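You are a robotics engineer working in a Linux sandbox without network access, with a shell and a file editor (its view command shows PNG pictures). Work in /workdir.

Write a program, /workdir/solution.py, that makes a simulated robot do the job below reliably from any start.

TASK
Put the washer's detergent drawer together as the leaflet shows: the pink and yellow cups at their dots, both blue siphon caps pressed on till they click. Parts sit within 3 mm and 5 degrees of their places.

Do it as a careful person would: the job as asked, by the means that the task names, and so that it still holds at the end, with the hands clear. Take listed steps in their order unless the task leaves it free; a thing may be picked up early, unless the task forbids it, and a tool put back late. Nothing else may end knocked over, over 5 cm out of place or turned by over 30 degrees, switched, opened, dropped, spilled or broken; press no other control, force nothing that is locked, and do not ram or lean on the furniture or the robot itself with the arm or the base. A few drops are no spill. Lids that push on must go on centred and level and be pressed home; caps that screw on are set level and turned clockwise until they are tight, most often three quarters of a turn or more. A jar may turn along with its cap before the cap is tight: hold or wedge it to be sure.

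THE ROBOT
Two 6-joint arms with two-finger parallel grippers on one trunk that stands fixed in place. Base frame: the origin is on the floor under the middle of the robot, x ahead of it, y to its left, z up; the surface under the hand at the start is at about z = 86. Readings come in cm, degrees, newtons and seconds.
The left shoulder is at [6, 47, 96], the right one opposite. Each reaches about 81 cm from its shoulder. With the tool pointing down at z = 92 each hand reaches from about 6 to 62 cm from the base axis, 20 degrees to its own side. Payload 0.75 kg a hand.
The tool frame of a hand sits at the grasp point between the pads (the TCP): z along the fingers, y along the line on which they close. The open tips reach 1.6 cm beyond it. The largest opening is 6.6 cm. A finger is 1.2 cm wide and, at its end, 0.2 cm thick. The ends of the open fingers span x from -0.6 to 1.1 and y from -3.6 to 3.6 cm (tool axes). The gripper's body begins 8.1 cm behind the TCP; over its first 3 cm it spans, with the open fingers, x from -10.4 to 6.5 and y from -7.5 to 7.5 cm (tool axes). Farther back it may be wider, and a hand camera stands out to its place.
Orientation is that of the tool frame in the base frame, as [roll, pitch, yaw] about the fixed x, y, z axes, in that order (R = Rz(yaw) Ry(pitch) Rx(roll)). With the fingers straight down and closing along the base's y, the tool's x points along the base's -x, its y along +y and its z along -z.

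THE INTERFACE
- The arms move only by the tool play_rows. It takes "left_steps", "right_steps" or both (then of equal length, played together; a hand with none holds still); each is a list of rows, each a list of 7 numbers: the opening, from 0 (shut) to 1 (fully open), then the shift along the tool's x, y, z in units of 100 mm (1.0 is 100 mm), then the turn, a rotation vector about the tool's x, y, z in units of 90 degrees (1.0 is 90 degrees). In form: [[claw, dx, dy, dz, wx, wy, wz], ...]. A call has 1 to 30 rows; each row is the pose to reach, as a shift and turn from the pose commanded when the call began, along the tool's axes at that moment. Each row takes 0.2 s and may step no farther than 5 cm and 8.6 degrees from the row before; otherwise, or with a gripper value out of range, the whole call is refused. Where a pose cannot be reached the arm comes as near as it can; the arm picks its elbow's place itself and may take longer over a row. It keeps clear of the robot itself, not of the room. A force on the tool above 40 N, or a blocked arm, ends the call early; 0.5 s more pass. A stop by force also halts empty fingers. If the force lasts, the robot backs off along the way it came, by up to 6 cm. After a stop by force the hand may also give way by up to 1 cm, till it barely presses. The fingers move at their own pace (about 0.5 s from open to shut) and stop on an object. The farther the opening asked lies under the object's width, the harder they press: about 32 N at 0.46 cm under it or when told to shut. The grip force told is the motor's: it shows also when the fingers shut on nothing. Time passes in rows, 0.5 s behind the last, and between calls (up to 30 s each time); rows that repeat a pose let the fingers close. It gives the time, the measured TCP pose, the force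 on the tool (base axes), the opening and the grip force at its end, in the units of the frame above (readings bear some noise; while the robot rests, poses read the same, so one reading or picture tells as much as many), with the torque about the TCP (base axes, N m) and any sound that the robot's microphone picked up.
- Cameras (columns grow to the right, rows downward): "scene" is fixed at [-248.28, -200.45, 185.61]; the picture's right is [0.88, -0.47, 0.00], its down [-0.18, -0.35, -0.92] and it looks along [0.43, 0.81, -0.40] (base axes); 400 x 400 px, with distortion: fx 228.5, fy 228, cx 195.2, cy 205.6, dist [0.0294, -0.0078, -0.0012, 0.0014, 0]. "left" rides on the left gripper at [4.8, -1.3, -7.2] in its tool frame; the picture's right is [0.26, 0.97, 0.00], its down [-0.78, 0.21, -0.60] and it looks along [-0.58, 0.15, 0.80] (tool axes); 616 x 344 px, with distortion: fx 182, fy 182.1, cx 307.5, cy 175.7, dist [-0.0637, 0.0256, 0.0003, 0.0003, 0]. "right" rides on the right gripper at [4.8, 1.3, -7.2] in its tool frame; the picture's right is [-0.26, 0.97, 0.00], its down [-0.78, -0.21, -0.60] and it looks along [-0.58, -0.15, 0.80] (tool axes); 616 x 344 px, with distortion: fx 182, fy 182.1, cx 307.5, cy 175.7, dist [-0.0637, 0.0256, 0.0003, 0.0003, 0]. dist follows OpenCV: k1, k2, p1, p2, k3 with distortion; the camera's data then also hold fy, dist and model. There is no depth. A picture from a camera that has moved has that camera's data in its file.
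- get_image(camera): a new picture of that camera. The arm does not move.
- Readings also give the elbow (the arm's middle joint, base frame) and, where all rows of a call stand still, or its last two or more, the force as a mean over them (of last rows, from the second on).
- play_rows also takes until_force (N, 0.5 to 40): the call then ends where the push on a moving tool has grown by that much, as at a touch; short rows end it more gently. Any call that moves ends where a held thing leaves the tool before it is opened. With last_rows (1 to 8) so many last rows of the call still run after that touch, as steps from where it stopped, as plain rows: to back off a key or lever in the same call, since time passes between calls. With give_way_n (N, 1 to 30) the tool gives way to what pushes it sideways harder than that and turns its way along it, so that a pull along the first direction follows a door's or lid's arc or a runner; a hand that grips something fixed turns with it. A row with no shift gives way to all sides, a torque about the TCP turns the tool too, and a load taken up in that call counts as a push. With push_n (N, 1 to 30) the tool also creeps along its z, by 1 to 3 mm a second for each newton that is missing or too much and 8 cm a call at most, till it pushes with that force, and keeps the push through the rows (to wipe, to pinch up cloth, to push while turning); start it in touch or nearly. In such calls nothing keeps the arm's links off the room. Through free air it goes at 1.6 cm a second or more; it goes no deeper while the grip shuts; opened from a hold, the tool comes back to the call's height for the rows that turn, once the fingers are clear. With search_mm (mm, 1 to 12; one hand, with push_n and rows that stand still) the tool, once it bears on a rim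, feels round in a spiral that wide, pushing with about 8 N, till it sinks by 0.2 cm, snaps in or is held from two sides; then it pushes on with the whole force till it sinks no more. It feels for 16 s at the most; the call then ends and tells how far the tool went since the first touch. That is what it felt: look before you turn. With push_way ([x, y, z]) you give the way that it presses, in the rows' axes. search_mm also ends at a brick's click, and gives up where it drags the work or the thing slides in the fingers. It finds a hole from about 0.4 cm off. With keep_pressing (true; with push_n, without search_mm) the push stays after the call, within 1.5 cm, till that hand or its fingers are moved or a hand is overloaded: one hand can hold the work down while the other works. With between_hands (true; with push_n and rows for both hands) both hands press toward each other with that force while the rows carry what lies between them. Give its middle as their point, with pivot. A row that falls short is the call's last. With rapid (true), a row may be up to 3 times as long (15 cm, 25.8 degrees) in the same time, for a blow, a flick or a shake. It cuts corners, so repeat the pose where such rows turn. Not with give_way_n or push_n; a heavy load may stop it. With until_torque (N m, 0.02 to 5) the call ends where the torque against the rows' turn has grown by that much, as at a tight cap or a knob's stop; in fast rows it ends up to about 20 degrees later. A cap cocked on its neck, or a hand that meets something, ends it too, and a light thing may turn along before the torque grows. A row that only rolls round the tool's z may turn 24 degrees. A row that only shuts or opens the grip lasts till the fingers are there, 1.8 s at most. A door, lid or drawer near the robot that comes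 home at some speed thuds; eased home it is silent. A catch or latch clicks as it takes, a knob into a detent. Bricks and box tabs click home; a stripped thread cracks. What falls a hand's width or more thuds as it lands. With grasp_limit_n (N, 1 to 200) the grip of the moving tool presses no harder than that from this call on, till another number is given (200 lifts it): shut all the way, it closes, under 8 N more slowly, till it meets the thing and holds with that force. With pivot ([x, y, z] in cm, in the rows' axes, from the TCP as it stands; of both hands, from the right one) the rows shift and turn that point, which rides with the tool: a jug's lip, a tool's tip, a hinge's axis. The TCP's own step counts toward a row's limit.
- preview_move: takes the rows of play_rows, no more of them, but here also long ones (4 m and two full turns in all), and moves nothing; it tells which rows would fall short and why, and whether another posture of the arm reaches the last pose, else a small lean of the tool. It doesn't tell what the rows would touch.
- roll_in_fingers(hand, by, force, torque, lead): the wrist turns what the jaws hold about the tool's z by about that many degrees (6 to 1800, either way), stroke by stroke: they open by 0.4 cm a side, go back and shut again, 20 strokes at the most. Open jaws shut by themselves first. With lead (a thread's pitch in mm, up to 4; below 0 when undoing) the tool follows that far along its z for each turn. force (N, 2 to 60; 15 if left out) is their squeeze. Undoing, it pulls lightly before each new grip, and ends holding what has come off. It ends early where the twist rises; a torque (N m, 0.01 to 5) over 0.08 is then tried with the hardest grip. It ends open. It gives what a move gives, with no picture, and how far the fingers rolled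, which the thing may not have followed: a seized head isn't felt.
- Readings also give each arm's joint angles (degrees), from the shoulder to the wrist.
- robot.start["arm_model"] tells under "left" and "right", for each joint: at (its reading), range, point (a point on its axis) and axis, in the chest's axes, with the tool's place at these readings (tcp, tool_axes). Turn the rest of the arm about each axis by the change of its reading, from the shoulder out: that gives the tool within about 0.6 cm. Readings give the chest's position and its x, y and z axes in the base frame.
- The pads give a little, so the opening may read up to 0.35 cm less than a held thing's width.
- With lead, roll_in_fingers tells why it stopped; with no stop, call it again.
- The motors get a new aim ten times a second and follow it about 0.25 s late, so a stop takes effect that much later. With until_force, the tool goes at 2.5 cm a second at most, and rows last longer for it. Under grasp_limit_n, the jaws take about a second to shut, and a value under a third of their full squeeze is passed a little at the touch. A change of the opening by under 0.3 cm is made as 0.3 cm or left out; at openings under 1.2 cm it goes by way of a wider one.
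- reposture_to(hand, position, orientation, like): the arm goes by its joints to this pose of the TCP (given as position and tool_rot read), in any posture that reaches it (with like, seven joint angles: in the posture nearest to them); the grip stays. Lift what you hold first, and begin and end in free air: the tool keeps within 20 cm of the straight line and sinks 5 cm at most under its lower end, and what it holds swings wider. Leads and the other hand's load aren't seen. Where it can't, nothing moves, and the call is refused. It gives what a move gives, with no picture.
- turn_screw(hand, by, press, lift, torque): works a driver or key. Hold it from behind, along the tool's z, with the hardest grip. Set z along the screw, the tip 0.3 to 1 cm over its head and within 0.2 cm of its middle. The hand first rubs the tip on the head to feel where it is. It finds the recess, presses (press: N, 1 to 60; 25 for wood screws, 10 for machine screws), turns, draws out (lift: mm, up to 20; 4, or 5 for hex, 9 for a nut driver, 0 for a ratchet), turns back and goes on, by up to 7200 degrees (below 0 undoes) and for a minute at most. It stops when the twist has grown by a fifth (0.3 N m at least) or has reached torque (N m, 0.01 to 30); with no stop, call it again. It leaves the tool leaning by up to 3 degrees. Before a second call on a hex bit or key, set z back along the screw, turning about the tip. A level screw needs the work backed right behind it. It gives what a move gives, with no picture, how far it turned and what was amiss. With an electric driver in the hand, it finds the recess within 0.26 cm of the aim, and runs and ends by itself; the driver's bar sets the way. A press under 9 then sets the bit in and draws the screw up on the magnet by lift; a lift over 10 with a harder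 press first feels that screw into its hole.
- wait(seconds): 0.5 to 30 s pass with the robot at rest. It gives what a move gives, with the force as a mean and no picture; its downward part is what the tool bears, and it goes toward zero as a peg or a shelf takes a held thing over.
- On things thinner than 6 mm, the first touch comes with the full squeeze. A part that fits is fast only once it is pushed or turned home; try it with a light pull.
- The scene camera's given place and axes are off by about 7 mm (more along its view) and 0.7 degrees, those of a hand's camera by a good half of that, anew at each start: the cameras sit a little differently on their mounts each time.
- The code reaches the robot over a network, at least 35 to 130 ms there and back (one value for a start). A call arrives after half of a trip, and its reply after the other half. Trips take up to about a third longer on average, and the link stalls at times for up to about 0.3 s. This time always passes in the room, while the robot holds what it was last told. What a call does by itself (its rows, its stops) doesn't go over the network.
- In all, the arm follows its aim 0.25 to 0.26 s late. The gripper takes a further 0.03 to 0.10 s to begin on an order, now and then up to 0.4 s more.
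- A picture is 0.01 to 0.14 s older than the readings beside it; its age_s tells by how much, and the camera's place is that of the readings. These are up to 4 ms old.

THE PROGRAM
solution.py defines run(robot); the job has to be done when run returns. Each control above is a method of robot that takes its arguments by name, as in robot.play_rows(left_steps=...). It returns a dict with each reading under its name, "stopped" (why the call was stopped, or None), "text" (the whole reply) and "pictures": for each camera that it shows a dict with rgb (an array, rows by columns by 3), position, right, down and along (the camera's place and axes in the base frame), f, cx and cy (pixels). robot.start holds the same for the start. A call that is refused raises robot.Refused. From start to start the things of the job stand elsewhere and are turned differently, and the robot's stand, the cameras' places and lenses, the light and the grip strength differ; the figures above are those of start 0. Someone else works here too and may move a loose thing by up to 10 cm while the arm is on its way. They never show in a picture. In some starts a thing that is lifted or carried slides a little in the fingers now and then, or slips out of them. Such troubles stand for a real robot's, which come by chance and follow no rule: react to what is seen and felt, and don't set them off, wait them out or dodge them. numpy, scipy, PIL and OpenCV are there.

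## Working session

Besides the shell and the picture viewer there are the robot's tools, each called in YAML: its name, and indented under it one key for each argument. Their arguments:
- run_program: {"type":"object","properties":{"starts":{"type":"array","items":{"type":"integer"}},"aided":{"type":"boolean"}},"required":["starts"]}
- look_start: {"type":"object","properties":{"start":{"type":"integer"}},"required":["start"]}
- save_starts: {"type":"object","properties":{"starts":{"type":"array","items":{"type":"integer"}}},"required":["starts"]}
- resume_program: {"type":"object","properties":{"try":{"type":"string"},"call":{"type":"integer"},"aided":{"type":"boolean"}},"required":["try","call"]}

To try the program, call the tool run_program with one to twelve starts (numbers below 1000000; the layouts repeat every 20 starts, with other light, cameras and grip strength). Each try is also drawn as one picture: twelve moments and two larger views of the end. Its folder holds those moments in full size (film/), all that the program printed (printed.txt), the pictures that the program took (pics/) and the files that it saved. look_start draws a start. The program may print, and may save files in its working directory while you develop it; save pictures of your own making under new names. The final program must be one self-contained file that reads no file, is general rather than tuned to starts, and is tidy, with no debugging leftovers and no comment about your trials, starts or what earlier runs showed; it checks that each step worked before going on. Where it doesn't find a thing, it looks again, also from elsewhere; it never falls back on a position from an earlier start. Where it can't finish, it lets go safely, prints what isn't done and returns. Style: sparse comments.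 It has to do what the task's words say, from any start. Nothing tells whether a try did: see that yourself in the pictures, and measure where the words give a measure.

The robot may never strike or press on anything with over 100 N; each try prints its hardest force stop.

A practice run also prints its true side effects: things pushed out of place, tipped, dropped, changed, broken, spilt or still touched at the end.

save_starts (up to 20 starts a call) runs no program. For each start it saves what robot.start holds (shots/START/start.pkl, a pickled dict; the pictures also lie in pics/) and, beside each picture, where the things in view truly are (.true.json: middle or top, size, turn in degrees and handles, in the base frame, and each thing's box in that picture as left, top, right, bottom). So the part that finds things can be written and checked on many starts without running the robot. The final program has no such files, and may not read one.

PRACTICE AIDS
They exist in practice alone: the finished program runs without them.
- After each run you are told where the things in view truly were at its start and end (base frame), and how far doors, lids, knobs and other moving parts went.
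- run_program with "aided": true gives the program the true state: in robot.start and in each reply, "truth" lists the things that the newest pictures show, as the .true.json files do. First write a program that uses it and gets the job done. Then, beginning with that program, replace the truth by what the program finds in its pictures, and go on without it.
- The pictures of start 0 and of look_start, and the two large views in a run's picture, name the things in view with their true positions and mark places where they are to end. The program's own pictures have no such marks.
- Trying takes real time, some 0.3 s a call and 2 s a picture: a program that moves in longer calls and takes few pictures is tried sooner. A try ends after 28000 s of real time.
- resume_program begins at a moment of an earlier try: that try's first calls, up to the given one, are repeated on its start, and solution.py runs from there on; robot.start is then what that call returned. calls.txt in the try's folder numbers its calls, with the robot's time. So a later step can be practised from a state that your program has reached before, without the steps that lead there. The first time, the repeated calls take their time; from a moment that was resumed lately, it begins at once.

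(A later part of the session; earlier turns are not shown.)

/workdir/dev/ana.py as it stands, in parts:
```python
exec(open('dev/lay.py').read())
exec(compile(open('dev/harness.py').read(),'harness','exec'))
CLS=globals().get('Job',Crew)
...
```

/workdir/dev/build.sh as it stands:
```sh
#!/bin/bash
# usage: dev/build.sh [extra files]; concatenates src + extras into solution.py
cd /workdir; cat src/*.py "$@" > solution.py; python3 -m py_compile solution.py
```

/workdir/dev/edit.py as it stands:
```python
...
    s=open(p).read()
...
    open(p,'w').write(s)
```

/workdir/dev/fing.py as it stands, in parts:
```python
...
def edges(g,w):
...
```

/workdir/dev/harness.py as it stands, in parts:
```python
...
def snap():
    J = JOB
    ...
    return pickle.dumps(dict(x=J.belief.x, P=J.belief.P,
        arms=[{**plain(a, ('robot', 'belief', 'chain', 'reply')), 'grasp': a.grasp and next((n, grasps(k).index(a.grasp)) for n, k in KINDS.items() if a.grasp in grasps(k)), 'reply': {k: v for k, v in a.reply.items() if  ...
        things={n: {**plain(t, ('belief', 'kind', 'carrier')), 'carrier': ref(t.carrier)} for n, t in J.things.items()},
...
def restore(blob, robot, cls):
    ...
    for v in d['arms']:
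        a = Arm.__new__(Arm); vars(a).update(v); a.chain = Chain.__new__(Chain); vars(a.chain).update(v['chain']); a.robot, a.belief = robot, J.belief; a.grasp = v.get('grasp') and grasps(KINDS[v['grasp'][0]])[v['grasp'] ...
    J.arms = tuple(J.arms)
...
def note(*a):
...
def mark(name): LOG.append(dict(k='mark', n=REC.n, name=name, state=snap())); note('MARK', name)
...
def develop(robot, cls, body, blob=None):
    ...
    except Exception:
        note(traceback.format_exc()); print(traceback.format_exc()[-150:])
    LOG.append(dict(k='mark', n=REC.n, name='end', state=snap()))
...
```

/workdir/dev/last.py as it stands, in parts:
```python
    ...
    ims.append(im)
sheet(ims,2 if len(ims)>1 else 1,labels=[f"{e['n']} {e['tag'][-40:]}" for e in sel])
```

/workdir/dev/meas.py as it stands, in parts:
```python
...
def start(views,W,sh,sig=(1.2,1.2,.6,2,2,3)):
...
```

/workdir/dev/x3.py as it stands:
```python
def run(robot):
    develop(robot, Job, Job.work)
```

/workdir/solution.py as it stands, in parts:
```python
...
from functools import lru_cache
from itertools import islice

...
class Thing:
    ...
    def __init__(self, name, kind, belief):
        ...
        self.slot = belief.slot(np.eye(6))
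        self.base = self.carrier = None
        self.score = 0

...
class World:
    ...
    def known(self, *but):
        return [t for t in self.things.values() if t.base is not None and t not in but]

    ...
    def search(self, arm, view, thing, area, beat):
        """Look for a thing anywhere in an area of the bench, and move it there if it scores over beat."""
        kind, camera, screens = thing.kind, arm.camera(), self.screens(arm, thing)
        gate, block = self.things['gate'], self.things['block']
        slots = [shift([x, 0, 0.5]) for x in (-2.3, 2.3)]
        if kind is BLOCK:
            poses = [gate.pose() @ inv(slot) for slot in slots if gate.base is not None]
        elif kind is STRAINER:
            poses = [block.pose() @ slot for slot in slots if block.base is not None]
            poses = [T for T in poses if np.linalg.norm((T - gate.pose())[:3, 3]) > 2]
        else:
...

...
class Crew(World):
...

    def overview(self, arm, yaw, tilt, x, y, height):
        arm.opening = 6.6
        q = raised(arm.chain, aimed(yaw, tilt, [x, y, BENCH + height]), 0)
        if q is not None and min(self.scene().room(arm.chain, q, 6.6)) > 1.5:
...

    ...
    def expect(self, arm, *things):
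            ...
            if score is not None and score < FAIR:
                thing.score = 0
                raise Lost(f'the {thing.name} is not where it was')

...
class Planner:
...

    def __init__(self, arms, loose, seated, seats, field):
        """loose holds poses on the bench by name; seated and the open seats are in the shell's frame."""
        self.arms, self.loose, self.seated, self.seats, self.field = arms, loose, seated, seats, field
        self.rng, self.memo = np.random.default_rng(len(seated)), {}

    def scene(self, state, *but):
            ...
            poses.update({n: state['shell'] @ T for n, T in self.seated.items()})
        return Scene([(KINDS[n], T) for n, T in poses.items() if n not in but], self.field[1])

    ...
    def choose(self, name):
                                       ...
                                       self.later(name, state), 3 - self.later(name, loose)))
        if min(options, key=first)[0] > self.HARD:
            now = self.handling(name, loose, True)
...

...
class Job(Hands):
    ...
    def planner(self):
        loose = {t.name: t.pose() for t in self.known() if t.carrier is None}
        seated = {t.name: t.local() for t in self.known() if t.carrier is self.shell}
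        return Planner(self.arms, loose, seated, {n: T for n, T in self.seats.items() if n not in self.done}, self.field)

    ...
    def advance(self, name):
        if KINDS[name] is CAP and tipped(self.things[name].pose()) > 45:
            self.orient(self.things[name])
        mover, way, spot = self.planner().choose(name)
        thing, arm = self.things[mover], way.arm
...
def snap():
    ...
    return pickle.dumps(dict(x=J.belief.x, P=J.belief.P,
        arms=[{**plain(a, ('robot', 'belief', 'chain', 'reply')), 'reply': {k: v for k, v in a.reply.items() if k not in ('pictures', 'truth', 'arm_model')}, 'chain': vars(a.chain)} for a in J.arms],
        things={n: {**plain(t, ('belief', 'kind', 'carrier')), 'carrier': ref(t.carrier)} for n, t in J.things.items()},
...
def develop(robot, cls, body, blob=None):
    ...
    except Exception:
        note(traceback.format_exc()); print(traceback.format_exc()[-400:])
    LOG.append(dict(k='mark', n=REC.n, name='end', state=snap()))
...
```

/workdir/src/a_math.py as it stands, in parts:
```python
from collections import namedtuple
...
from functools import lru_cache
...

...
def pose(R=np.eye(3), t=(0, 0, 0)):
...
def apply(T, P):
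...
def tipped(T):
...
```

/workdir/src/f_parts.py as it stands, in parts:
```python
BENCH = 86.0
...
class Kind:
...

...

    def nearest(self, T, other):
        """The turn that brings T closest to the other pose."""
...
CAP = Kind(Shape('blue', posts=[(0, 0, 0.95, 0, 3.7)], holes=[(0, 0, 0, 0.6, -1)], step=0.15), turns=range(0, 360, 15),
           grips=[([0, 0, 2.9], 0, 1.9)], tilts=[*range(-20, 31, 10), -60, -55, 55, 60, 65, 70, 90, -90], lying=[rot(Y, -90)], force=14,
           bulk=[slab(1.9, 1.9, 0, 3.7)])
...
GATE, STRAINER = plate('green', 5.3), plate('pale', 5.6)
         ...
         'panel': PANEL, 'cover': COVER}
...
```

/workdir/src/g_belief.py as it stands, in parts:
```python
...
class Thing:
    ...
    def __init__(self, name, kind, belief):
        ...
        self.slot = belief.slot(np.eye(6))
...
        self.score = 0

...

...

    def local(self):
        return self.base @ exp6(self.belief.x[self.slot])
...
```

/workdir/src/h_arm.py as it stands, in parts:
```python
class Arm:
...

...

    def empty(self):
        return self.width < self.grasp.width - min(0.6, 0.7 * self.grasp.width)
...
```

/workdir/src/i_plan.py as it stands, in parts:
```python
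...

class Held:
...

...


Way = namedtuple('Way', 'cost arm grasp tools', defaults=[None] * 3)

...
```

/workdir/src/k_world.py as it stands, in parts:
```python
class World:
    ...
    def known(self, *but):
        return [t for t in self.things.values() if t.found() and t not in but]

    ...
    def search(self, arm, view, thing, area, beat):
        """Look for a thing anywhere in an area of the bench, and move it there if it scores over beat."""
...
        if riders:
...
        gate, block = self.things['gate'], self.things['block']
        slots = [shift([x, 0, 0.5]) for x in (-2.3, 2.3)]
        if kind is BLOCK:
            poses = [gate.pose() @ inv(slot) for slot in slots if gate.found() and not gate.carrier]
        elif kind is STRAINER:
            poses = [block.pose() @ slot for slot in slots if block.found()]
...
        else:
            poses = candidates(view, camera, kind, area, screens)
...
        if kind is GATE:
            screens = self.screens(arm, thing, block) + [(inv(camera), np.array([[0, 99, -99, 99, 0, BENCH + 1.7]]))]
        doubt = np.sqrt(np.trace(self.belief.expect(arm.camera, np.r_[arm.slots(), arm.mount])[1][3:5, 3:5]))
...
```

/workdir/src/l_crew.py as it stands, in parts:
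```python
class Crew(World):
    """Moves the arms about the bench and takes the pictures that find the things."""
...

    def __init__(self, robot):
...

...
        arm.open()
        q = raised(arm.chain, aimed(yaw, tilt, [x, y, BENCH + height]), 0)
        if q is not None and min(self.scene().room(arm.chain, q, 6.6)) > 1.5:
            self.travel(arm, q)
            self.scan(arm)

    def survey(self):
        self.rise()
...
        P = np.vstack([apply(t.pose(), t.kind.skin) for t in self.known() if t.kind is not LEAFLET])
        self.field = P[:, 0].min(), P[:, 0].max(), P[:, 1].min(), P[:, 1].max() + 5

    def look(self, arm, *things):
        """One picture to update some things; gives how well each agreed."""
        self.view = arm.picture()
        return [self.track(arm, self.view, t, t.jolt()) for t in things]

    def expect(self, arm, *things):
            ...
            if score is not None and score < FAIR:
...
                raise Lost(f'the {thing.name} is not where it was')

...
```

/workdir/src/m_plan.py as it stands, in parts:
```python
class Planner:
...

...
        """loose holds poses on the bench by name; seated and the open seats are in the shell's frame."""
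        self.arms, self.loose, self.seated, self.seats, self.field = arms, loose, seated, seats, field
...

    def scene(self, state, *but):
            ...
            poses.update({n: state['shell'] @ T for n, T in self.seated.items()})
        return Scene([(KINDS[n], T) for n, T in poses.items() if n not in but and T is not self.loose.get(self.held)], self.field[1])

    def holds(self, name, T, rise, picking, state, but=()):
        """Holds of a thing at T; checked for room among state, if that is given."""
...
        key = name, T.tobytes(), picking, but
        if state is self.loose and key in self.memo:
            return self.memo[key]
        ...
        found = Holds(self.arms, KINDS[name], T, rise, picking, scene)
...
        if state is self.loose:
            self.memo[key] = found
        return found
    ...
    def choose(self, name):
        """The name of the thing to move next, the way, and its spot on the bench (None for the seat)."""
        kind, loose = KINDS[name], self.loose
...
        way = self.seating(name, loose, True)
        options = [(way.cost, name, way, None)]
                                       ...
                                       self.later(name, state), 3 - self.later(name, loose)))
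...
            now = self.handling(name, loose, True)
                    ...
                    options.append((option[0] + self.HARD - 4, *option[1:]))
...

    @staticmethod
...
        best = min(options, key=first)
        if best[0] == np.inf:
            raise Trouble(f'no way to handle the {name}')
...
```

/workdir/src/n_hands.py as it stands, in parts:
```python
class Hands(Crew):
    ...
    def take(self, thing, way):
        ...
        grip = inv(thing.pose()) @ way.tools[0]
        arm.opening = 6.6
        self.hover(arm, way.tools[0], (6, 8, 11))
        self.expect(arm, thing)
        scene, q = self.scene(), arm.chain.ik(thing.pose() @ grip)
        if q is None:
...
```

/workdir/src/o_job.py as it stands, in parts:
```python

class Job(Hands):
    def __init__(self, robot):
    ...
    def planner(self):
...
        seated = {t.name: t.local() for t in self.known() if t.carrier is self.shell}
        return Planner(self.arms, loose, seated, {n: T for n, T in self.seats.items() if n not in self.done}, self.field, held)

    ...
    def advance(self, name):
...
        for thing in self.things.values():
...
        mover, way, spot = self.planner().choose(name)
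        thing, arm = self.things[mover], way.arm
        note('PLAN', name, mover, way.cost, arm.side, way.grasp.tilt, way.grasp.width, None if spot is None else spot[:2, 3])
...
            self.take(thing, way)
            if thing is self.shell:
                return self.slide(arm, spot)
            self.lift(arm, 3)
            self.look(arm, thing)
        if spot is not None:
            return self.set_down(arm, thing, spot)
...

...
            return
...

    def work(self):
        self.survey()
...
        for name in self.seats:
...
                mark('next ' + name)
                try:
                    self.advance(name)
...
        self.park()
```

```bash
cd /workdir && python3 - <<'E'
def sub(p,*pairs):
    s=open(p).read()
    for a,b in zip(pairs[::2],pairs[1::2]):
        assert s.count(a)==1,(p,a,s.count(a)); s=s.replace(a,b)
    open(p,'w').write(s)
open('dev/edit.py','w').write('''def sub(p,*pairs):
    s=open(p).read()
    for a,b in zip(pairs[::2],pairs[1::2]):
        assert s.count(a)==1,(p,a,s.count(a)); s=s.replace(a,b)
    open(p,'w').write(s)
''')
sub('dev/harness.py',"('robot', 'belief', 'chain', 'reply')), 'reply'","('robot', 'belief', 'chain', 'reply')), 'grasp': a.grasp and next((n, grasps(k).index(a.grasp)) for n, k in KINDS.items() if a.grasp in grasps(k)), 'reply'",
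 "a.robot, a.belief = robot, J.belief;","a.robot, a.belief = robot, J.belief; a.grasp = v.get('grasp') and grasps(KINDS[v['grasp'][0]])[v['grasp'][1]];",
 "print(traceback.format_exc()[-400:])","print(traceback.format_exc()[-150:])")
sub('src/a_math.py',"from functools","from copy import copy\nfrom functools")
sub('src/f_parts.py','''    def nearest(self''','''    def laden(self, loads):
        """This kind with (kind, pose) pairs riding on it, which hide some of its edges."""
        other = copy(self)
        other.shape = copy(self.shape)
        corners = [apply(T, box.reshape(3, 2).T) for kind, T in loads for box in kind.shape.boxes]
        other.shape.boxes = np.vstack([self.shape.boxes, *[np.sort(c, 0).T.ravel() for c in corners]])
        return other

    def nearest(self''')
sub('src/g_belief.py',"self.base = self.carrier = None","self.base = self.carrier = self.last = None",
'''    def local(self):''','''    def found(self):
        return self.base is not None and (not isinstance(self.carrier, Thing) or self.carrier.found())

    def forget(self):
        self.last = np.r_[self.middle()[:2], BENCH + 2]
        self.base, self.carrier, self.score = None, None, 0

    def local(self):''')
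sub('src/k_world.py',"if t.base is not None and t not in but","if t.found() and t not in but",
'''        kind, camera, screens = thing.kind, arm.camera(), self.screens(arm, thing)
''','''        riders = [t for t in self.things.values() if t.carrier is thing]
        kind, camera, screens = thing.kind, arm.camera(), self.screens(arm, thing, *riders)
        if riders:
            kind = kind.laden([(t.kind, t.local()) for t in riders])
''',
"if gate.base is not None]","if gate.found() and not gate.carrier]","if block.base is not None]","if block.found()]",
"poses = [T for T in poses if np.linalg.norm((T - gate.pose())[:3, 3]) > 2]","poses = [T for T in poses if not gate.found() or np.linalg.norm((T - gate.pose())[:3, 3]) > 2]",
"        if kind is GATE:\n","        if thing.found():\n            poses.append(thing.pose())\n        if kind is GATE:\n")
sub('src/l_crew.py','''                thing.score = 0
                raise Lost''','''                thing.forget()
                raise Lost''',
'''    def survey(self):
        left, right = self.arms
        self.rise()
        for arm, *place in ((right, 0, 8, 26, -12, 31), (right, -5, 22, 22, -30, 32), (right, 10, 15, 35, -8, 27),
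                            (left, 0, 8, 26, 16, 31), (left, 0, 15, 36, 14, 26), (left, -10, 5, 28, 6, 22)):
            self.overview(arm, *place)
''','''    def survey(self):
        self.rise()
        for place in self.LOOKOUTS:
            self.overview(*place)
''',
'''    def overview(self, arm, yaw, tilt, x, y, height):
        arm.opening = 6.6
''','''    def overview(self, side, yaw, tilt, x, y, height):
        arm = self.arms[side]
        arm.open()
''',
'''find the things."""
''','''find the things."""
    LOOKOUTS = ((1, 0, 8, 26, -12, 31), (1, -5, 22, 22, -30, 32), (1, 10, 15, 35, -8, 27),
                (0, 0, 8, 26, 16, 31), (0, 0, 15, 36, 14, 26), (0, -10, 5, 28, 6, 22))
''',
"            arm.opening = 6.6\n            self.travel(arm, q)\n            return arm\n","""            arm.open()
            self.travel(arm, q)
            return arm

    def locate(self, thing):
        \"\"\"Find a thing: from round its last place, then from all over the bench.\"\"\"
        def round_last():
            for distance, way in ((22, None), (18, [0.3, 0.5, -1]), (18, [0.3, -0.5, -1])) * (thing.last is not None):
                arm = self.inspect(thing.last, distance, way)
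                yield arm and self.scan(arm, [thing])
        views = chain(round_last(), (self.overview(*place) for place in self.LOOKOUTS[::-1]))
        for count, _ in enumerate(views):
            note('LOCATE', thing.name, count, float(thing.score))
            if thing.score > (SURE if count < 2 else GOOD):
                return
        raise Trouble(f'the {thing.name} cannot be found')
""")
sub('src/a_math.py',"import islice","import chain, islice")
sub('src/h_arm.py','''    def empty(self):''','''    def open(self):
        """Have an empty hand open on its next move."""
        if not self.grasp:
            self.opening = 6.6

    def empty(self):''')
sub('src/m_plan.py',"def __init__(self, arms, loose, seated, seats, field):","def __init__(self, arms, loose, seated, seats, field, held=None):",
"self.rng, self.memo = np.random.default_rng(len(seated)), {}","self.rng, self.memo, self.held = np.random.default_rng(), {}, held",
"for n, T in poses.items() if n not in but]","for n, T in poses.items() if n not in but and T is not self.loose.get(self.held)]",
'''        key = name, T.tobytes(), picking, but
''','''        if name == self.held and T is self.loose[name]:
            return Held(self.arms, KINDS[name])
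        key = name, T.tobytes(), picking, but
''',
'''        if state is self.loose:
            self.memo[key] = found''','''        if self.held and name == 'shell':
            found.bound[[bool(arm.grasp) for arm in self.arms]] = np.inf
        if state is self.loose:
            self.memo[key] = found''',
'''        kind, loose = KINDS[name], self.loose
        way =''','''        kind, loose = KINDS[name], self.loose
        if self.held not in (None, name):
            return self.best([self.detour(self.held, KINDS[self.held].drops, lambda state, check: 0, 0)], self.held)
        way =''',
"if min(options, key=first)[0] > self.HARD:","if min(options, key=first)[0] > self.HARD and not self.held:",
'''        best = min(options, key=first)
        if best[0] == np.inf:''','''        return self.best(options, name)

    @staticmethod
    def best(options, name):
        best = min(options, key=first)
        if best[0] == np.inf:''')
sub('src/i_plan.py','''Way = namedtuple''','''class Held:
    """The one hold of a part that is in a hand already."""

    def __init__(self, arms, kind):
        self.arms, self.grasps, self.scene, self.checked = arms, grasps(kind), None, {}
        self.bound = np.array([[0 if arm.grasp is grasp else np.inf for grasp in self.grasps] for arm in arms])


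Way = namedtuple''')
s=open('src/n_job.py').read()
i=s.index('class Job(Hands)')
job=s[i:]; s=s[:i].rstrip()+'\n'
open('src/n_hands.py','w').write(s)
import os; os.remove('src/n_job.py')
open('src/o_job.py','w').write('\n\n'+job)
sub('src/o_job.py','''        loose = {t.name: t.pose() for t in self.known() if t.carrier is None}
''','''        loose = {t.name: t.pose() for t in self.known() if t.carrier is not self.shell}
        held = next((t.name for t in self.known() if t.carrier in self.arms), None)
''',"if n not in self.done}, self.field)","if n not in self.done}, self.field, held)",
'''        if KINDS[name] is CAP and tipped(self.things[name].pose()) > 45:
            self.orient(self.things[name])
''','''        part = self.things[name]
        for thing in self.things.values():
            if thing.base is None and (thing.last is not None or thing in (part, self.shell)):
                self.locate(thing)
        if part.kind is CAP and not part.carrier and tipped(part.pose()) > 45:
            self.orient(part)
''',
'''        self.take(thing, way)
        if thing is self.shell:
            return self.slide(arm, spot)
        self.lift(arm, 3)
        self.look(arm, thing)
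''','''        if thing.carrier is not arm:
            self.take(thing, way)
            if thing is self.shell:
                return self.slide(arm, spot)
            self.lift(arm, 3)
            self.look(arm, thing)
''',
'''    def work(self):
        self.survey()
        for name in self.seats:
            while name not in self.done:
                mark('next ' + name)
                self.advance(name)
''','''    def recover(self):
        """Bring the working hand to a state from which any step can start."""
        arm = self.busy
        if arm is None:
            return
        thing = self.held(arm)
        if thing and (thing is self.shell or arm.empty()):
            thing.forget()
            arm.grasp = None
        if not arm.grasp and arm.opening < arm.width + 0.3 and arm.opening < 6:
            arm.fingers(arm.width + 1)
        rise = BENCH + 13 - arm.pose()[2, 3]
        if rise > 2:
            self.lift(arm, rise)

    def work(self):
        self.survey()
        troubles = 0
        for name in self.seats:
            while name not in self.done and troubles < 5:
                mark('next ' + name)
                try:
                    self.advance(name)
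                except Trouble as trouble:
                    note('TROUBLE', trouble)
                    troubles += 1
                    self.recover()
''')
E
grep -n "chain" src/*.py | grep -v "arm.chain\|self.chain" | cut -c1-140 | head -20
```

```text
src/a_math.py:4:from itertools import chain, islice
src/i_plan.py:32:    def room(self, chain, q, opening, load=None):
src/i_plan.py:34:        elbow, wrist, T = chain.joints(q)
src/i_plan.py:44:def raised(chain, T, rise):
src/i_plan.py:46:    inward = unit((chain.shoulder - T[:3, 3]) * [1, 1, 0])
src/i_plan.py:48:        q = chain.ik(shift(rise * Z + back * inward) @ T)
src/i_plan.py:49:        if q is not None and q[2] - chain.crook > 16 and q[4] < chain.limits[4, 1] - 2:
src/i_plan.py:57:    ends = [chain.fk(q) for q in (start, goal)]
src/i_plan.py:58:    near = [min(scene.room(chain, q, arm.span(), load)) - 0.25 for q in (start, goal)]
src/i_plan.py:66:            at = chain.fk(q)[:3, 3]
src/i_plan.py:68:            worst = max(worst, need - min(scene.room(chain, q, arm.span(), load)))
src/i_plan.py:75:        a, b = [raised(chain, T, max(0, height - T[2, 3])) for T in ends]
src/i_plan.py:149:            best, chain, opening = (np.inf, None), self.arms[a].chain, self.grasps[g].width + self.slack
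src/i_plan.py:153:                fingers, body = self.scene.room(chain, self.low[a, g, v], opening)
src/i_plan.py:155:                if min(fingers, body) > 0 and cost < best[0] and min(self.scene.room(chain, self.high[a, g, v], opening)) 
src/l_crew.py:94:        views = chain(round_last(), (self.overview(*place) for place in self.LOOKOUTS[::-1]))
```

```bash
cd /workdir && python3 - <<'E'
exec(open('dev/edit.py').read())
sub('src/a_math.py',"import chain, islice","import islice")
sub('src/l_crew.py','''        def round_last():
''','''        def views():
''','''        views = chain(round_last(), (self.overview(*place) for place in self.LOOKOUTS[::-1]))
        for count, _ in enumerate(views):''','''            yield from (self.overview(*place) for place in self.LOOKOUTS[::-1])

        for count, _ in enumerate(views()):''')
E
dev/build.sh dev/harness.py dev/x3.py
```

```text
(no output)
```

run_program:
  starts: [5,19]
  aided: true

```text
start 5: the program ran to its end; ended at 414 s after 297 calls; force stops 0; side effects: none; picture: runs/014_start5/film.png
truly, at the start (base frame, cm): detergent drawer shell middle [41.0, 13.0, 88.6], turned -89.0 degrees; softener cup middle [29.0, 24.1, 87.7], turned -95.0 degrees; bleach cup middle [29.4, 14.1, 87.7], turned -88.0 degrees; liquid gate middle [31.1, -6.1, 89.4], turned -110.0 degrees; strainer plate middle [29.5, -10.4, 89.4], turned -110.0 degrees; cup cover middle [51.0, -12.5, 87.2], turned 0.0 degrees; front panel middle [39.7, -12.0, 89.5], turned 4.0 degrees; siphon cap middle [31.5, 8.3, 87.8], turned -75.0 degrees; siphon cap middle [25.1, 6.4, 86.9], turned -107.0 degrees; drying block middle [30.3, -8.2, 86.8], turned -110.0 degrees; battery tester middle [57.0, -1.0,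 87.9], turned -90.0 degrees; bath thermometer middle [55.0, 30.6, 86.8], turned -90.0 degrees; denture middle [58.8, 12.2, 86.7], turned -75.0 degrees; detergent drawer leaflet middle [38.4, -43.7, 99.3], turned -90.0 degrees; top middle right bench drawer middle [44.0, 8.4, 71.1], slid to 0.0 (shut 0.0, open 36.8); brush head middle [68.8, 20.0, 107.5], turned to -0.0 degrees (shut 0.0, open 360.0)
truly, at the end (base frame, cm): detergent drawer shell middle [33.6, 9.2, 88.6], turned 76.0 degrees; softener cup middle [29.4, 3.9, 88.1], turned 76.0 degrees; bleach cup middle [31.0, 10.8, 88.1], turned 76.0 degrees; liquid gate middle [36.2, 7.0, 89.4], turned -104.0 degrees; strainer plate middle [33.1, 18.8, 89.3], turned -104.0 degrees; cup cover middle [30.2, 7.3, 91.7], turned 76.0 degrees; front panel middle [30.7, -2.2, 89.5], turned 76.0 degrees; siphon cap middle [31.0, 10.8, 89.0], turned -122.0 degrees; siphon cap middle [29.4, 3.9, 89.0], turned 15.0 degrees; detergent drawer leaflet middle [38.4, -43.7, 99.3], turned -90.0 degrees; water jug middle [58.6, 45.2, 94.0], turned -150.0 degrees; bath thermometer middle [55.0, 30.6, 86.8], turned -90.0 degrees; wet hairbrush middle [56.0, -30.1, 87.6], turned -84.0 degrees; drying block middle [30.5, -8.0, 86.8], turned -112.0 degrees
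truly, parts that move: top middle right bench drawer slides from 0 (shut) to 368 (open) mm: 0 at the start, 0 to 0 on the way, 0 at the end; brush head turns from 0 (shut) to 360 (open) degrees: -0 at the start, -0 to -0 on the way, -0 at the end; thermometer button slides from 0 (shut) to 4 (open) mm: -0 at the start, -0 to -0 on the way, -0 at the end; toothbrush button slides from 0 (shut) to 4 (open) mm: -0 at the start, -0 to -0 on the way, -0 at the end; top right bench drawer slides from 0 (shut) to 368 (open) mm: 0 at the start, 0 to 0 on the way, 0 at the end

start 19: the program ran to its end; ended at 262 s after 184 calls; force stops 0; side effects: none; picture: runs/014_start19/film.png
truly, at the start (base frame, cm): detergent drawer shell middle [54.0, 16.7, 88.6], turned -83.0 degrees; softener cup middle [41.3, 30.2, 87.7], turned -102.0 degrees; bleach cup middle [38.7, 20.8, 87.7], turned -73.0 degrees; liquid gate middle [38.5, -5.1, 89.4], turned -88.0 degrees; strainer plate middle [38.6, -9.7, 89.4], turned -88.0 degrees; cup cover middle [61.5, -6.1, 87.2], turned -178.0 degrees; front panel middle [47.1, -4.1, 89.5], turned -2.0 degrees; siphon cap middle [38.0, 6.4, 86.9], turned 131.0 degrees; siphon cap middle [37.8, 12.0, 86.9], turned -125.0 degrees; drying block middle [38.5, -7.4, 86.8], turned -88.0 degrees; detergent drawer leaflet middle [47.2, -37.1, 99.3], turned -90.0 degrees; bath thermometer middle [65.0, 35.6, 86.8], turned -90.0 degrees; denture middle [68.8, 17.2, 86.7], turned -75.0 degrees; top middle right bench drawer middle [54.0, 13.4, 71.1], slid to 0.0 (shut 0.0, open 36.8); battery tester middle [67.0, 4.0, 87.9], turned -90.0 degrees; brush head middle [78.8, 25.0, 107.5], turned to -0.0 degrees (shut 0.0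, open 360.0)
truly, at the end (base frame, cm): detergent drawer shell middle [54.2, 16.2, 88.6], turned -84.0 degrees; softener cup middle [56.4, 22.6, 88.1], turned -84.0 degrees; bleach cup middle [57.2, 15.7, 88.1], turned -84.0 degrees; liquid gate middle [38.5, -5.1, 89.4], turned -88.0 degrees; strainer plate middle [38.6, -9.7, 89.4], turned -88.0 degrees; cup cover middle [61.5, -6.1, 87.2], turned -178.0 degrees; front panel middle [47.1, -4.1, 89.5], turned -2.0 degrees; siphon cap middle [57.2, 15.7, 89.1], turned -141.0 degrees; siphon cap middle [56.4, 22.6, 89.0], turned -113.0 degrees; battery tester middle [67.0, 4.0, 87.9], turned -90.0 degrees; denture middle [68.8, 17.2, 86.7], turned -75.0 degrees; drying block middle [38.5, -7.4, 86.8], turned -88.0 degrees; top middle right bench drawer middle [54.0, 13.4, 71.1], slid to 0.0 (shut 0.0, open 36.8); bath thermometer middle [65.0, 35.6, 86.8], turned -90.0 degrees; detergent drawer leaflet middle [47.2, -37.1, 99.3], turned -90.0 degrees; rechargeable battery middle [78.4, 8.1, 88.8], turned -67.0 degrees
truly, parts that move: top middle right bench drawer slides from 0 (shut) to 368 (open) mm: 0 at the start, 0 to 0 on the way, 0 at the end; brush head turns from 0 (shut) to 360 (open) degrees: -0 at the start, -0 to -0 on the way, -0 at the end; thermometer button slides from 0 (shut) to 4 (open) mm: -0 at the start, -0 to -0 on the way, -0 at the end; toothbrush button slides from 0 (shut) to 4 (open) mm: -0 at the start, -0 to -0 on the way, -0 at the end

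  File "solution.py", line 1259, in seating
    T, seat = state[name], state['shell'] @ self.seats[name]
              ~~~~~^^^^^^
KeyError: 'cap 2'
```

```bash
cd /workdir && cp solution.py dev/sol_014.py
grep -v "look \|MARK\|^left_\|^right_\|^time_s\|^left joints\|^right joints\|grip miss" runs/014_start5/notes.txt | sed 's/  */ /g; s/\[ /[/g' | cut -c1-150 | head -120
```

```text
[19] PLAN pink pink 0.43 left 0 4.60 None
[26] width 4.53 4.60 14.60
[33] GO pink [5.67 -1. 1. ] miss [-0.03 -0.01 -0.01 -0.04 0.01 -0.05] F [-2.7 2.2 -1.2]
[35] GO pink [4.87 -1. 1. ] miss [0.03 0.03 -0.12 0.18 -0.29 -0.07] F [-0.2 -1. 0.2]
[37] GO pink [3.97 0.9 0. ] miss [-0.13 -0.17 -0.2 -1.2 0.2 0.45] F [2.6 -1.4 -0.4]
[39] GO pink [1.5 0. 0. ] miss [-0.17 0.08 -0.15 -0.26 0.31 0.37] F [0.9 0.1 1.1]
[41] GO pink [0 0 0] miss [-0.09 0.05 0.02 -1.56 0.21 0.48] F [1.7 0.2 4.1]
[44] SEATED pink [0.01 0.04 0.05 0.23 0.01 0.55]
[44] PLAN yellow yellow 0.50 left 0 4.60 None
[51] width 4.53 4.60 14.30
[58] GO yellow [5.67 -1. 1. ] miss [0.11 -0.07 -0.04 -0.16 -0.06 -0.19] F [-3.1 2.4 -0.6]
[60] GO yellow [4.87 -1. 1. ] miss [-0.16 0.02 -0.36 -0.37 0.31 -0.13] F [1.3 -2.2 0.1]
[62] GO yellow [3.97 0.9 0. ] miss [-0.02 -0.01 -0.22 -0.37 -0.09 0.04] F [3.5 -3. -0.1]
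[64] GO yellow [1.5 0. 0. ] miss [-0.26 0.13 -0.08 0.05 0.33 0.32] F [-0.9 0.6 0.9]
[66] GO yellow [0 0 0] miss [0.03 0.08 0.06 -0.13 -0.25 0.26] F [1.6 0.1 4.4]
[69] SEATED yellow [-0. -0.01 0. 1.16 -0.31 0.08]
[72] END cap 1 1 52.96 1.02
[72] PLAN cap 1 cap 1 3.60 left 60 1.90 [25.06 6.84]
[84] width 1.80 1.90 15.10
[94] PLAN cap 1 cap 1 0.00 left 0 1.90 None
[101] width 1.80 1.90 11.40
[108] GO cap 1 [2.6 -1. 1. ] miss [-0.01 0.12 -0.09 -0.06 -1.42 -0.06] F [-0.2 -0.2 0.6]
[110] GO cap 1 [0 0 0] miss [0.17 0.76 1.4 3.66 -2.46 0.13] F [0. 0.5 11.4]
[113] SEATED cap 1 [-0.04 0. 0.18 0.46 1.2 0.12]
[113] press left 0.00 0.00
[119] pressed 12 [0.22 0.02 -0.01] time_s: 174.2
chest position: [-0.02, 0.02, 95.99]
chest axes: [[1.0, 0.0, 0.0002], [0.0, 1.0, 0.0], [-0.0002, 0.0, 1.0]]
[120] REPLY None ['heard: snap']
[120] pressed 30 [0.48 -0.13 -0.14] time_s: 176.8
chest position: [-0.04, 0.01, 96.0]
chest axes: [[1.0, 0.0, 0.0006], [0.0, 1.0, 0.0], [-0.0006, 0.0, 1.0]]
heard: snap
[124] PRESSED cap 1 [-6.1 2.95 1.14]
[124] PLAN cap 2 cap 2 0.04 left 0 1.90 None
[131] width 1.82 1.90 14.80
[139] GO cap 2 [2.6 -1. 1. ] miss [-0.01 0.01 0.05 -0.46 0.14 0.39] F [-0.4 -0.6 -0.4]
[141] GO cap 2 [0 0 0] miss [-0.03 0.03 -0.06 0.15 -0.02 -0.01] F [0.7 -0.2 0.7]
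[144] SEATED cap 2 [-0.05 0.13 0.04 0.33 0.79 -0.01]
[144] press left 0.00 0.00
[150] pressed 12 [0.17 -0.08 0.02] time_s: 213.7
chest position: [-0.02, -0.01, 96.0]
chest axes: [[1.0, 0.0, 0.0003], [0.0, 1.0, 0.0], [-0.0003, 0.0, 1.0]]
[151] REPLY None ['heard: snap']
[151] pressed 30 [0.54 -0.35 -0.11] time_s: 216.2
chest position: [-0.06, -0.01, 96.01]
chest axes: [[1.0, 0.0, 0.0007], [0.0, 1.0, -0.0001], [-0.0007, 0.0001, 1.0]]
heard: snap
[155] PRESSED cap 2 [0.94 3.04 1.33]
[155] PLAN cover shell 0.99 left 20 0.30 [38.27 9.18]
[163] width 0.28 0.30 29.30
[168] PLAN cover shell 0.00 left 0 0.30 [32.33 9.2 ]
[176] width 0.28 0.30 30.10
[180] PLAN cover cover 1.26 right 20 3 None
[188] width 3.50 3 19.80
[195] GO cover [1.35 -1. 1. ] miss [0.08 0.57 0.09 0.79 -0.17 0.02] F [-1.6 -4. 0.1]
[197] GO cover [1.35 -1. 1. ] miss [0.36 -0.13 -0.05 -0.26 0.73 -0.78] F [-0.7 -2.2 0.2]
[199] GO cover [1.35 -1. 1. ] miss [0.11 -0.08 -0.13 -0.37 -1.59 -0. ] F [1.4 3.5 -0.1]
[201] GO cover [0.55 -1. 1. ] miss [0.02 -0.05 0.21 -0.1 -0. -0.23] F [-2. -3.5 0.7]
[203] GO cover [0. 0.9 0. ] miss [-0.1 -0.22 0.27 -0.38 -0.13 -0.21] F [0.9 2.7 -1.1]
[205] GO cover [0 0 0] miss [0.06 0. 0.17 -0.53 0.25 -0.2 ] F [1.4 3.6 2.4]
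[208] SEATED cover [-0.04 -0.01 0.17 0.58 0.2 -0.13]
[208] PLAN gate gate 1.21 left 20 1.40 None
[218] width 1.30 1.40 17.60
[225] GO gate [5.67 -1. 1. ] miss [0.19 0. -0.08 0.47 -0.13 -0.04] F [1.5 -3.4 0.5]
[227] GO gate [5.67 -1. 1. ] miss [0.16 -0.08 -0.04 -0.13 -0.18 0.22] F [1.1 -3.4 -0.1]
[229] GO gate [5.67 -1. 1. ] miss [0.01 0.08 -0.08 0.28 0.18 0.21] F [1. -0.7 -2.3]
[231] GO gate [4.87 -1. 1. ] miss [0.09 -0.04 -0.1 0.07 0.13 0.1 ] F [-0.1 0.6 0.6]
[233] GO gate [3.97 0.9 0. ] miss [0.17 -0.02 -0.01 0.31 -0.06 0.17] F [-1.4 2.1 0. ]
[235] GO gate [2 0 0] miss [0.13 0.09 -0.09 0.48 -0.1 0.12] F [0.3 0.1 1.2]
[237] GO gate [0 0 0] miss [0.16 0.05 0. 1.39 -0.21 0.24] F [-0.5 0. 3.6]
[240] SEATED gate [0.16 -0.12 -0.16 -1.79 -2.82 0.22]
[240] PLAN strainer strainer 2.51 left 30 1.40 None
[247] width 1.30 1.40 17.60
[254] GO strainer [5.67 -1. 1. ] miss [0.18 -0.03 -0.1 0.25 0.09 0.49] F [1.5 -1.1 0.3]
[256] GO strainer [5.67 -1. 1. ] miss [0.12 -0.08 -0.02 0.18 0.08 0.24] F [0.8 -2.1 -0.4]
[258] GO strainer [4.87 -1. 1. ] miss [0.18 -0.05 -0.07 0.32 0.16 0.04] F [0.2 1.2 0.8]
[260] GO strainer [3.97 0.9 0. ] miss [0.19 -0.03 -0.05 -0.2 0.09 0.02] F [-1.6 1.8 -0.8]
[262] GO strainer [2 0 0] miss [0.31 0.05 -0.02 -0.27 -0.1 0.13] F [-0.4 0.2 2.4]
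[264] GO strainer [0 0 0] miss [0.18 0.13 0.05 0.48 -0.01 0.07] F [0. 1.9 4.5]
[267] SEATED strainer [0.09 -0.1 0.04 -1.46 -0.5 -2.05]
[267] PLAN panel panel 0.19 right 0 1.40 None
[275] width 1.35 1.40 30.30
[282] GO panel [5.8 -1. 1. ] miss [0.08 -0.2 -0.15 -0.18 -0.27 0.18] F [1.7 3.5 -0.5]
[284] GO panel [5.8 -1. 1. ] miss [-0.02 -0.13 0.1 -0.07 -0.22 -0.14] F [-1.3 -3. -1.7]
[286] GO panel [5 -1 1] miss [-0.05 0.18 -0.1 1.44 0.14 0.4 ] F [0.3 -1.1 0.3]
[288] GO panel [4.1 0.9 0. ] miss [0.04 0.33 -0.31 0.02 0.09 0.08] F [-3.1 -3.1 -1.8]
[290] GO panel [2 0 0] miss [0.04 0.16 -0.14 -0.03 -0.15 0.23] F [-0.7 -0.2 -0.4]
[292] GO panel [0 0 0] miss [0.08 0.14 0.15 0.13 -0.16 0.44] F [-1.1 -1.6 3.9]
[295] SEATED panel [0.17 0.07 -0.22 0.69 -1.28 0.08]
[297] real 500.42 cpu 57.45 sim 413.80
```

View /workdir/runs/014_start5/film.png

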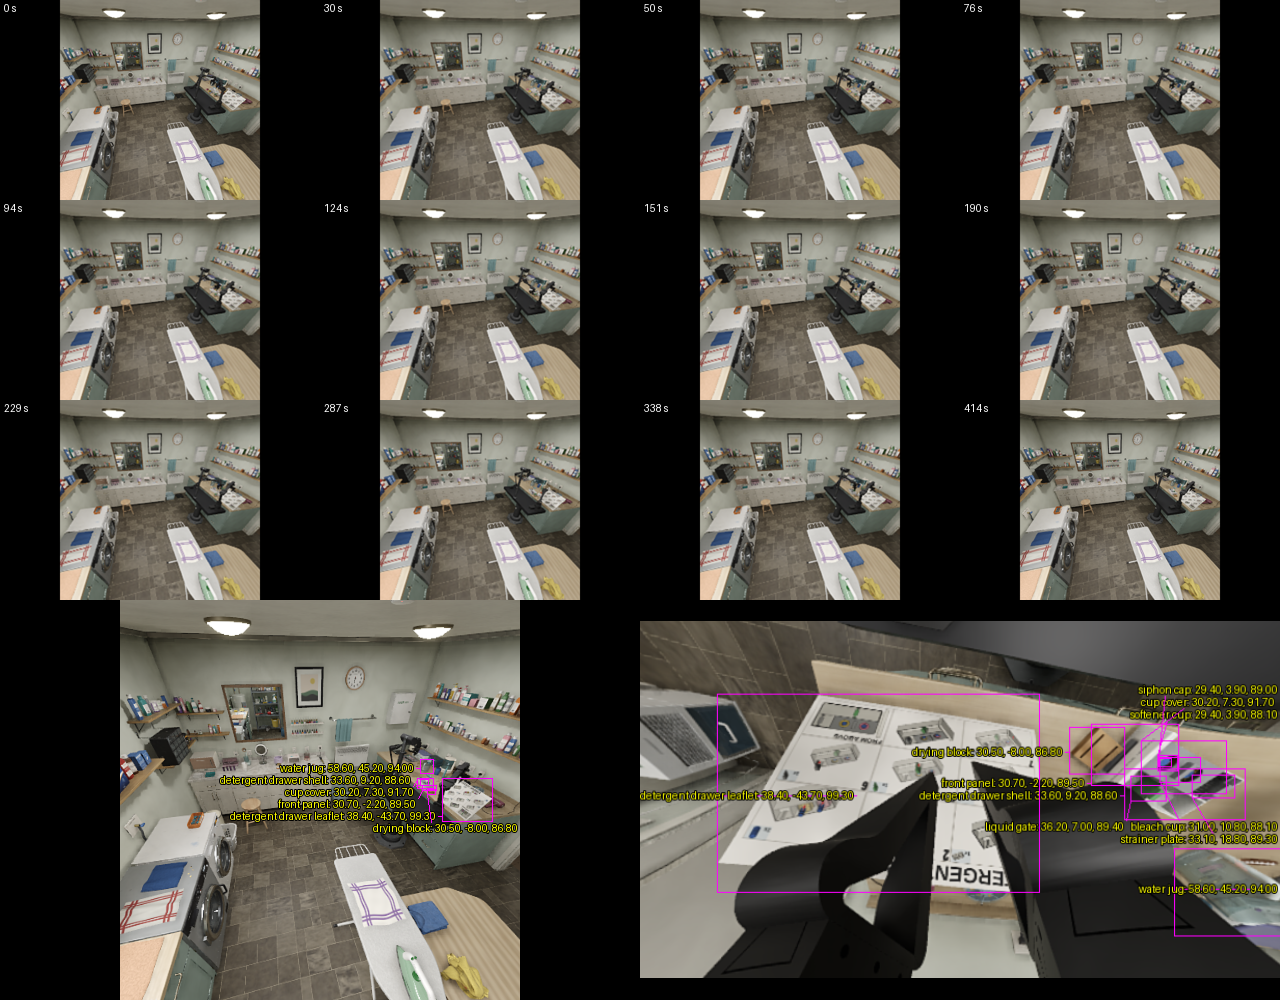

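```bash
cd /workdir && export OMP_NUM_THREADS=1 && sed -i 's/sheet(ims,2 if len(ims)>1 else 1/sheet(ims,(3 if "s" in flags else 2) if len(ims)>1 else 1/; s/    if .z. in flags: im=crop(im,np.array(\[308,195\])\*sc,800,520)/    if "z" in flags: im=crop(im,np.array([308,165])*sc,*((520,400) if "s" in flags else (800,520)))/' dev/last.py && python3 dev/last.py 014_start5 108 110 113 124 187 208 240 267 295 z s; grep "^\[10[0-9]\]\|^\[11[0-3]\]" runs/014_start5/notes.txt | grep look | sed 's/  */ /g; s/\[ /[/g' | cut -c1-170
```

```text
[100] look ['advance', 'take'] cap 1 0.71 [0.05 0.01 0.02 0.06 -0.04 -0.78]
[103] look ['work', 'advance'] cap 1 0.70 [-0.02 0.07 0.08 0.27 0. 0.01]
[105] look ['fit_in', 'expect'] shell 0.58 [-0.06 -0.26 0.3 -0.33 0.14 -0.11]
[106] look ['advance', 'fit_in'] cap 1 0.50 [0. -0.02 0.02 -0.22 -0.15 -0. ]
[108] look ['insert', 'go'] shell 0.53 [0.06 -0.07 0.02 -0.18 0.02 0.06] cap 1 0.57 [0.06 0.08 -0.04 0.82 -1.05 -0.15]
[110] look ['insert', 'go'] shell 0.46 [0.02 -0.05 0.04 -0.13 -0.14 0.05] cap 1 0.51 [-0.04 0.25 0.52 3.19 0.25 -0.02]
[113] look ['advance', 'fit_in'] shell 0.56 [-0.01 -0.17 0.06 -0.09 0.13 -0.18] cap 1 0.61 [0.06 -0.1 0.25 0.3 1.23 -0.06]
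```

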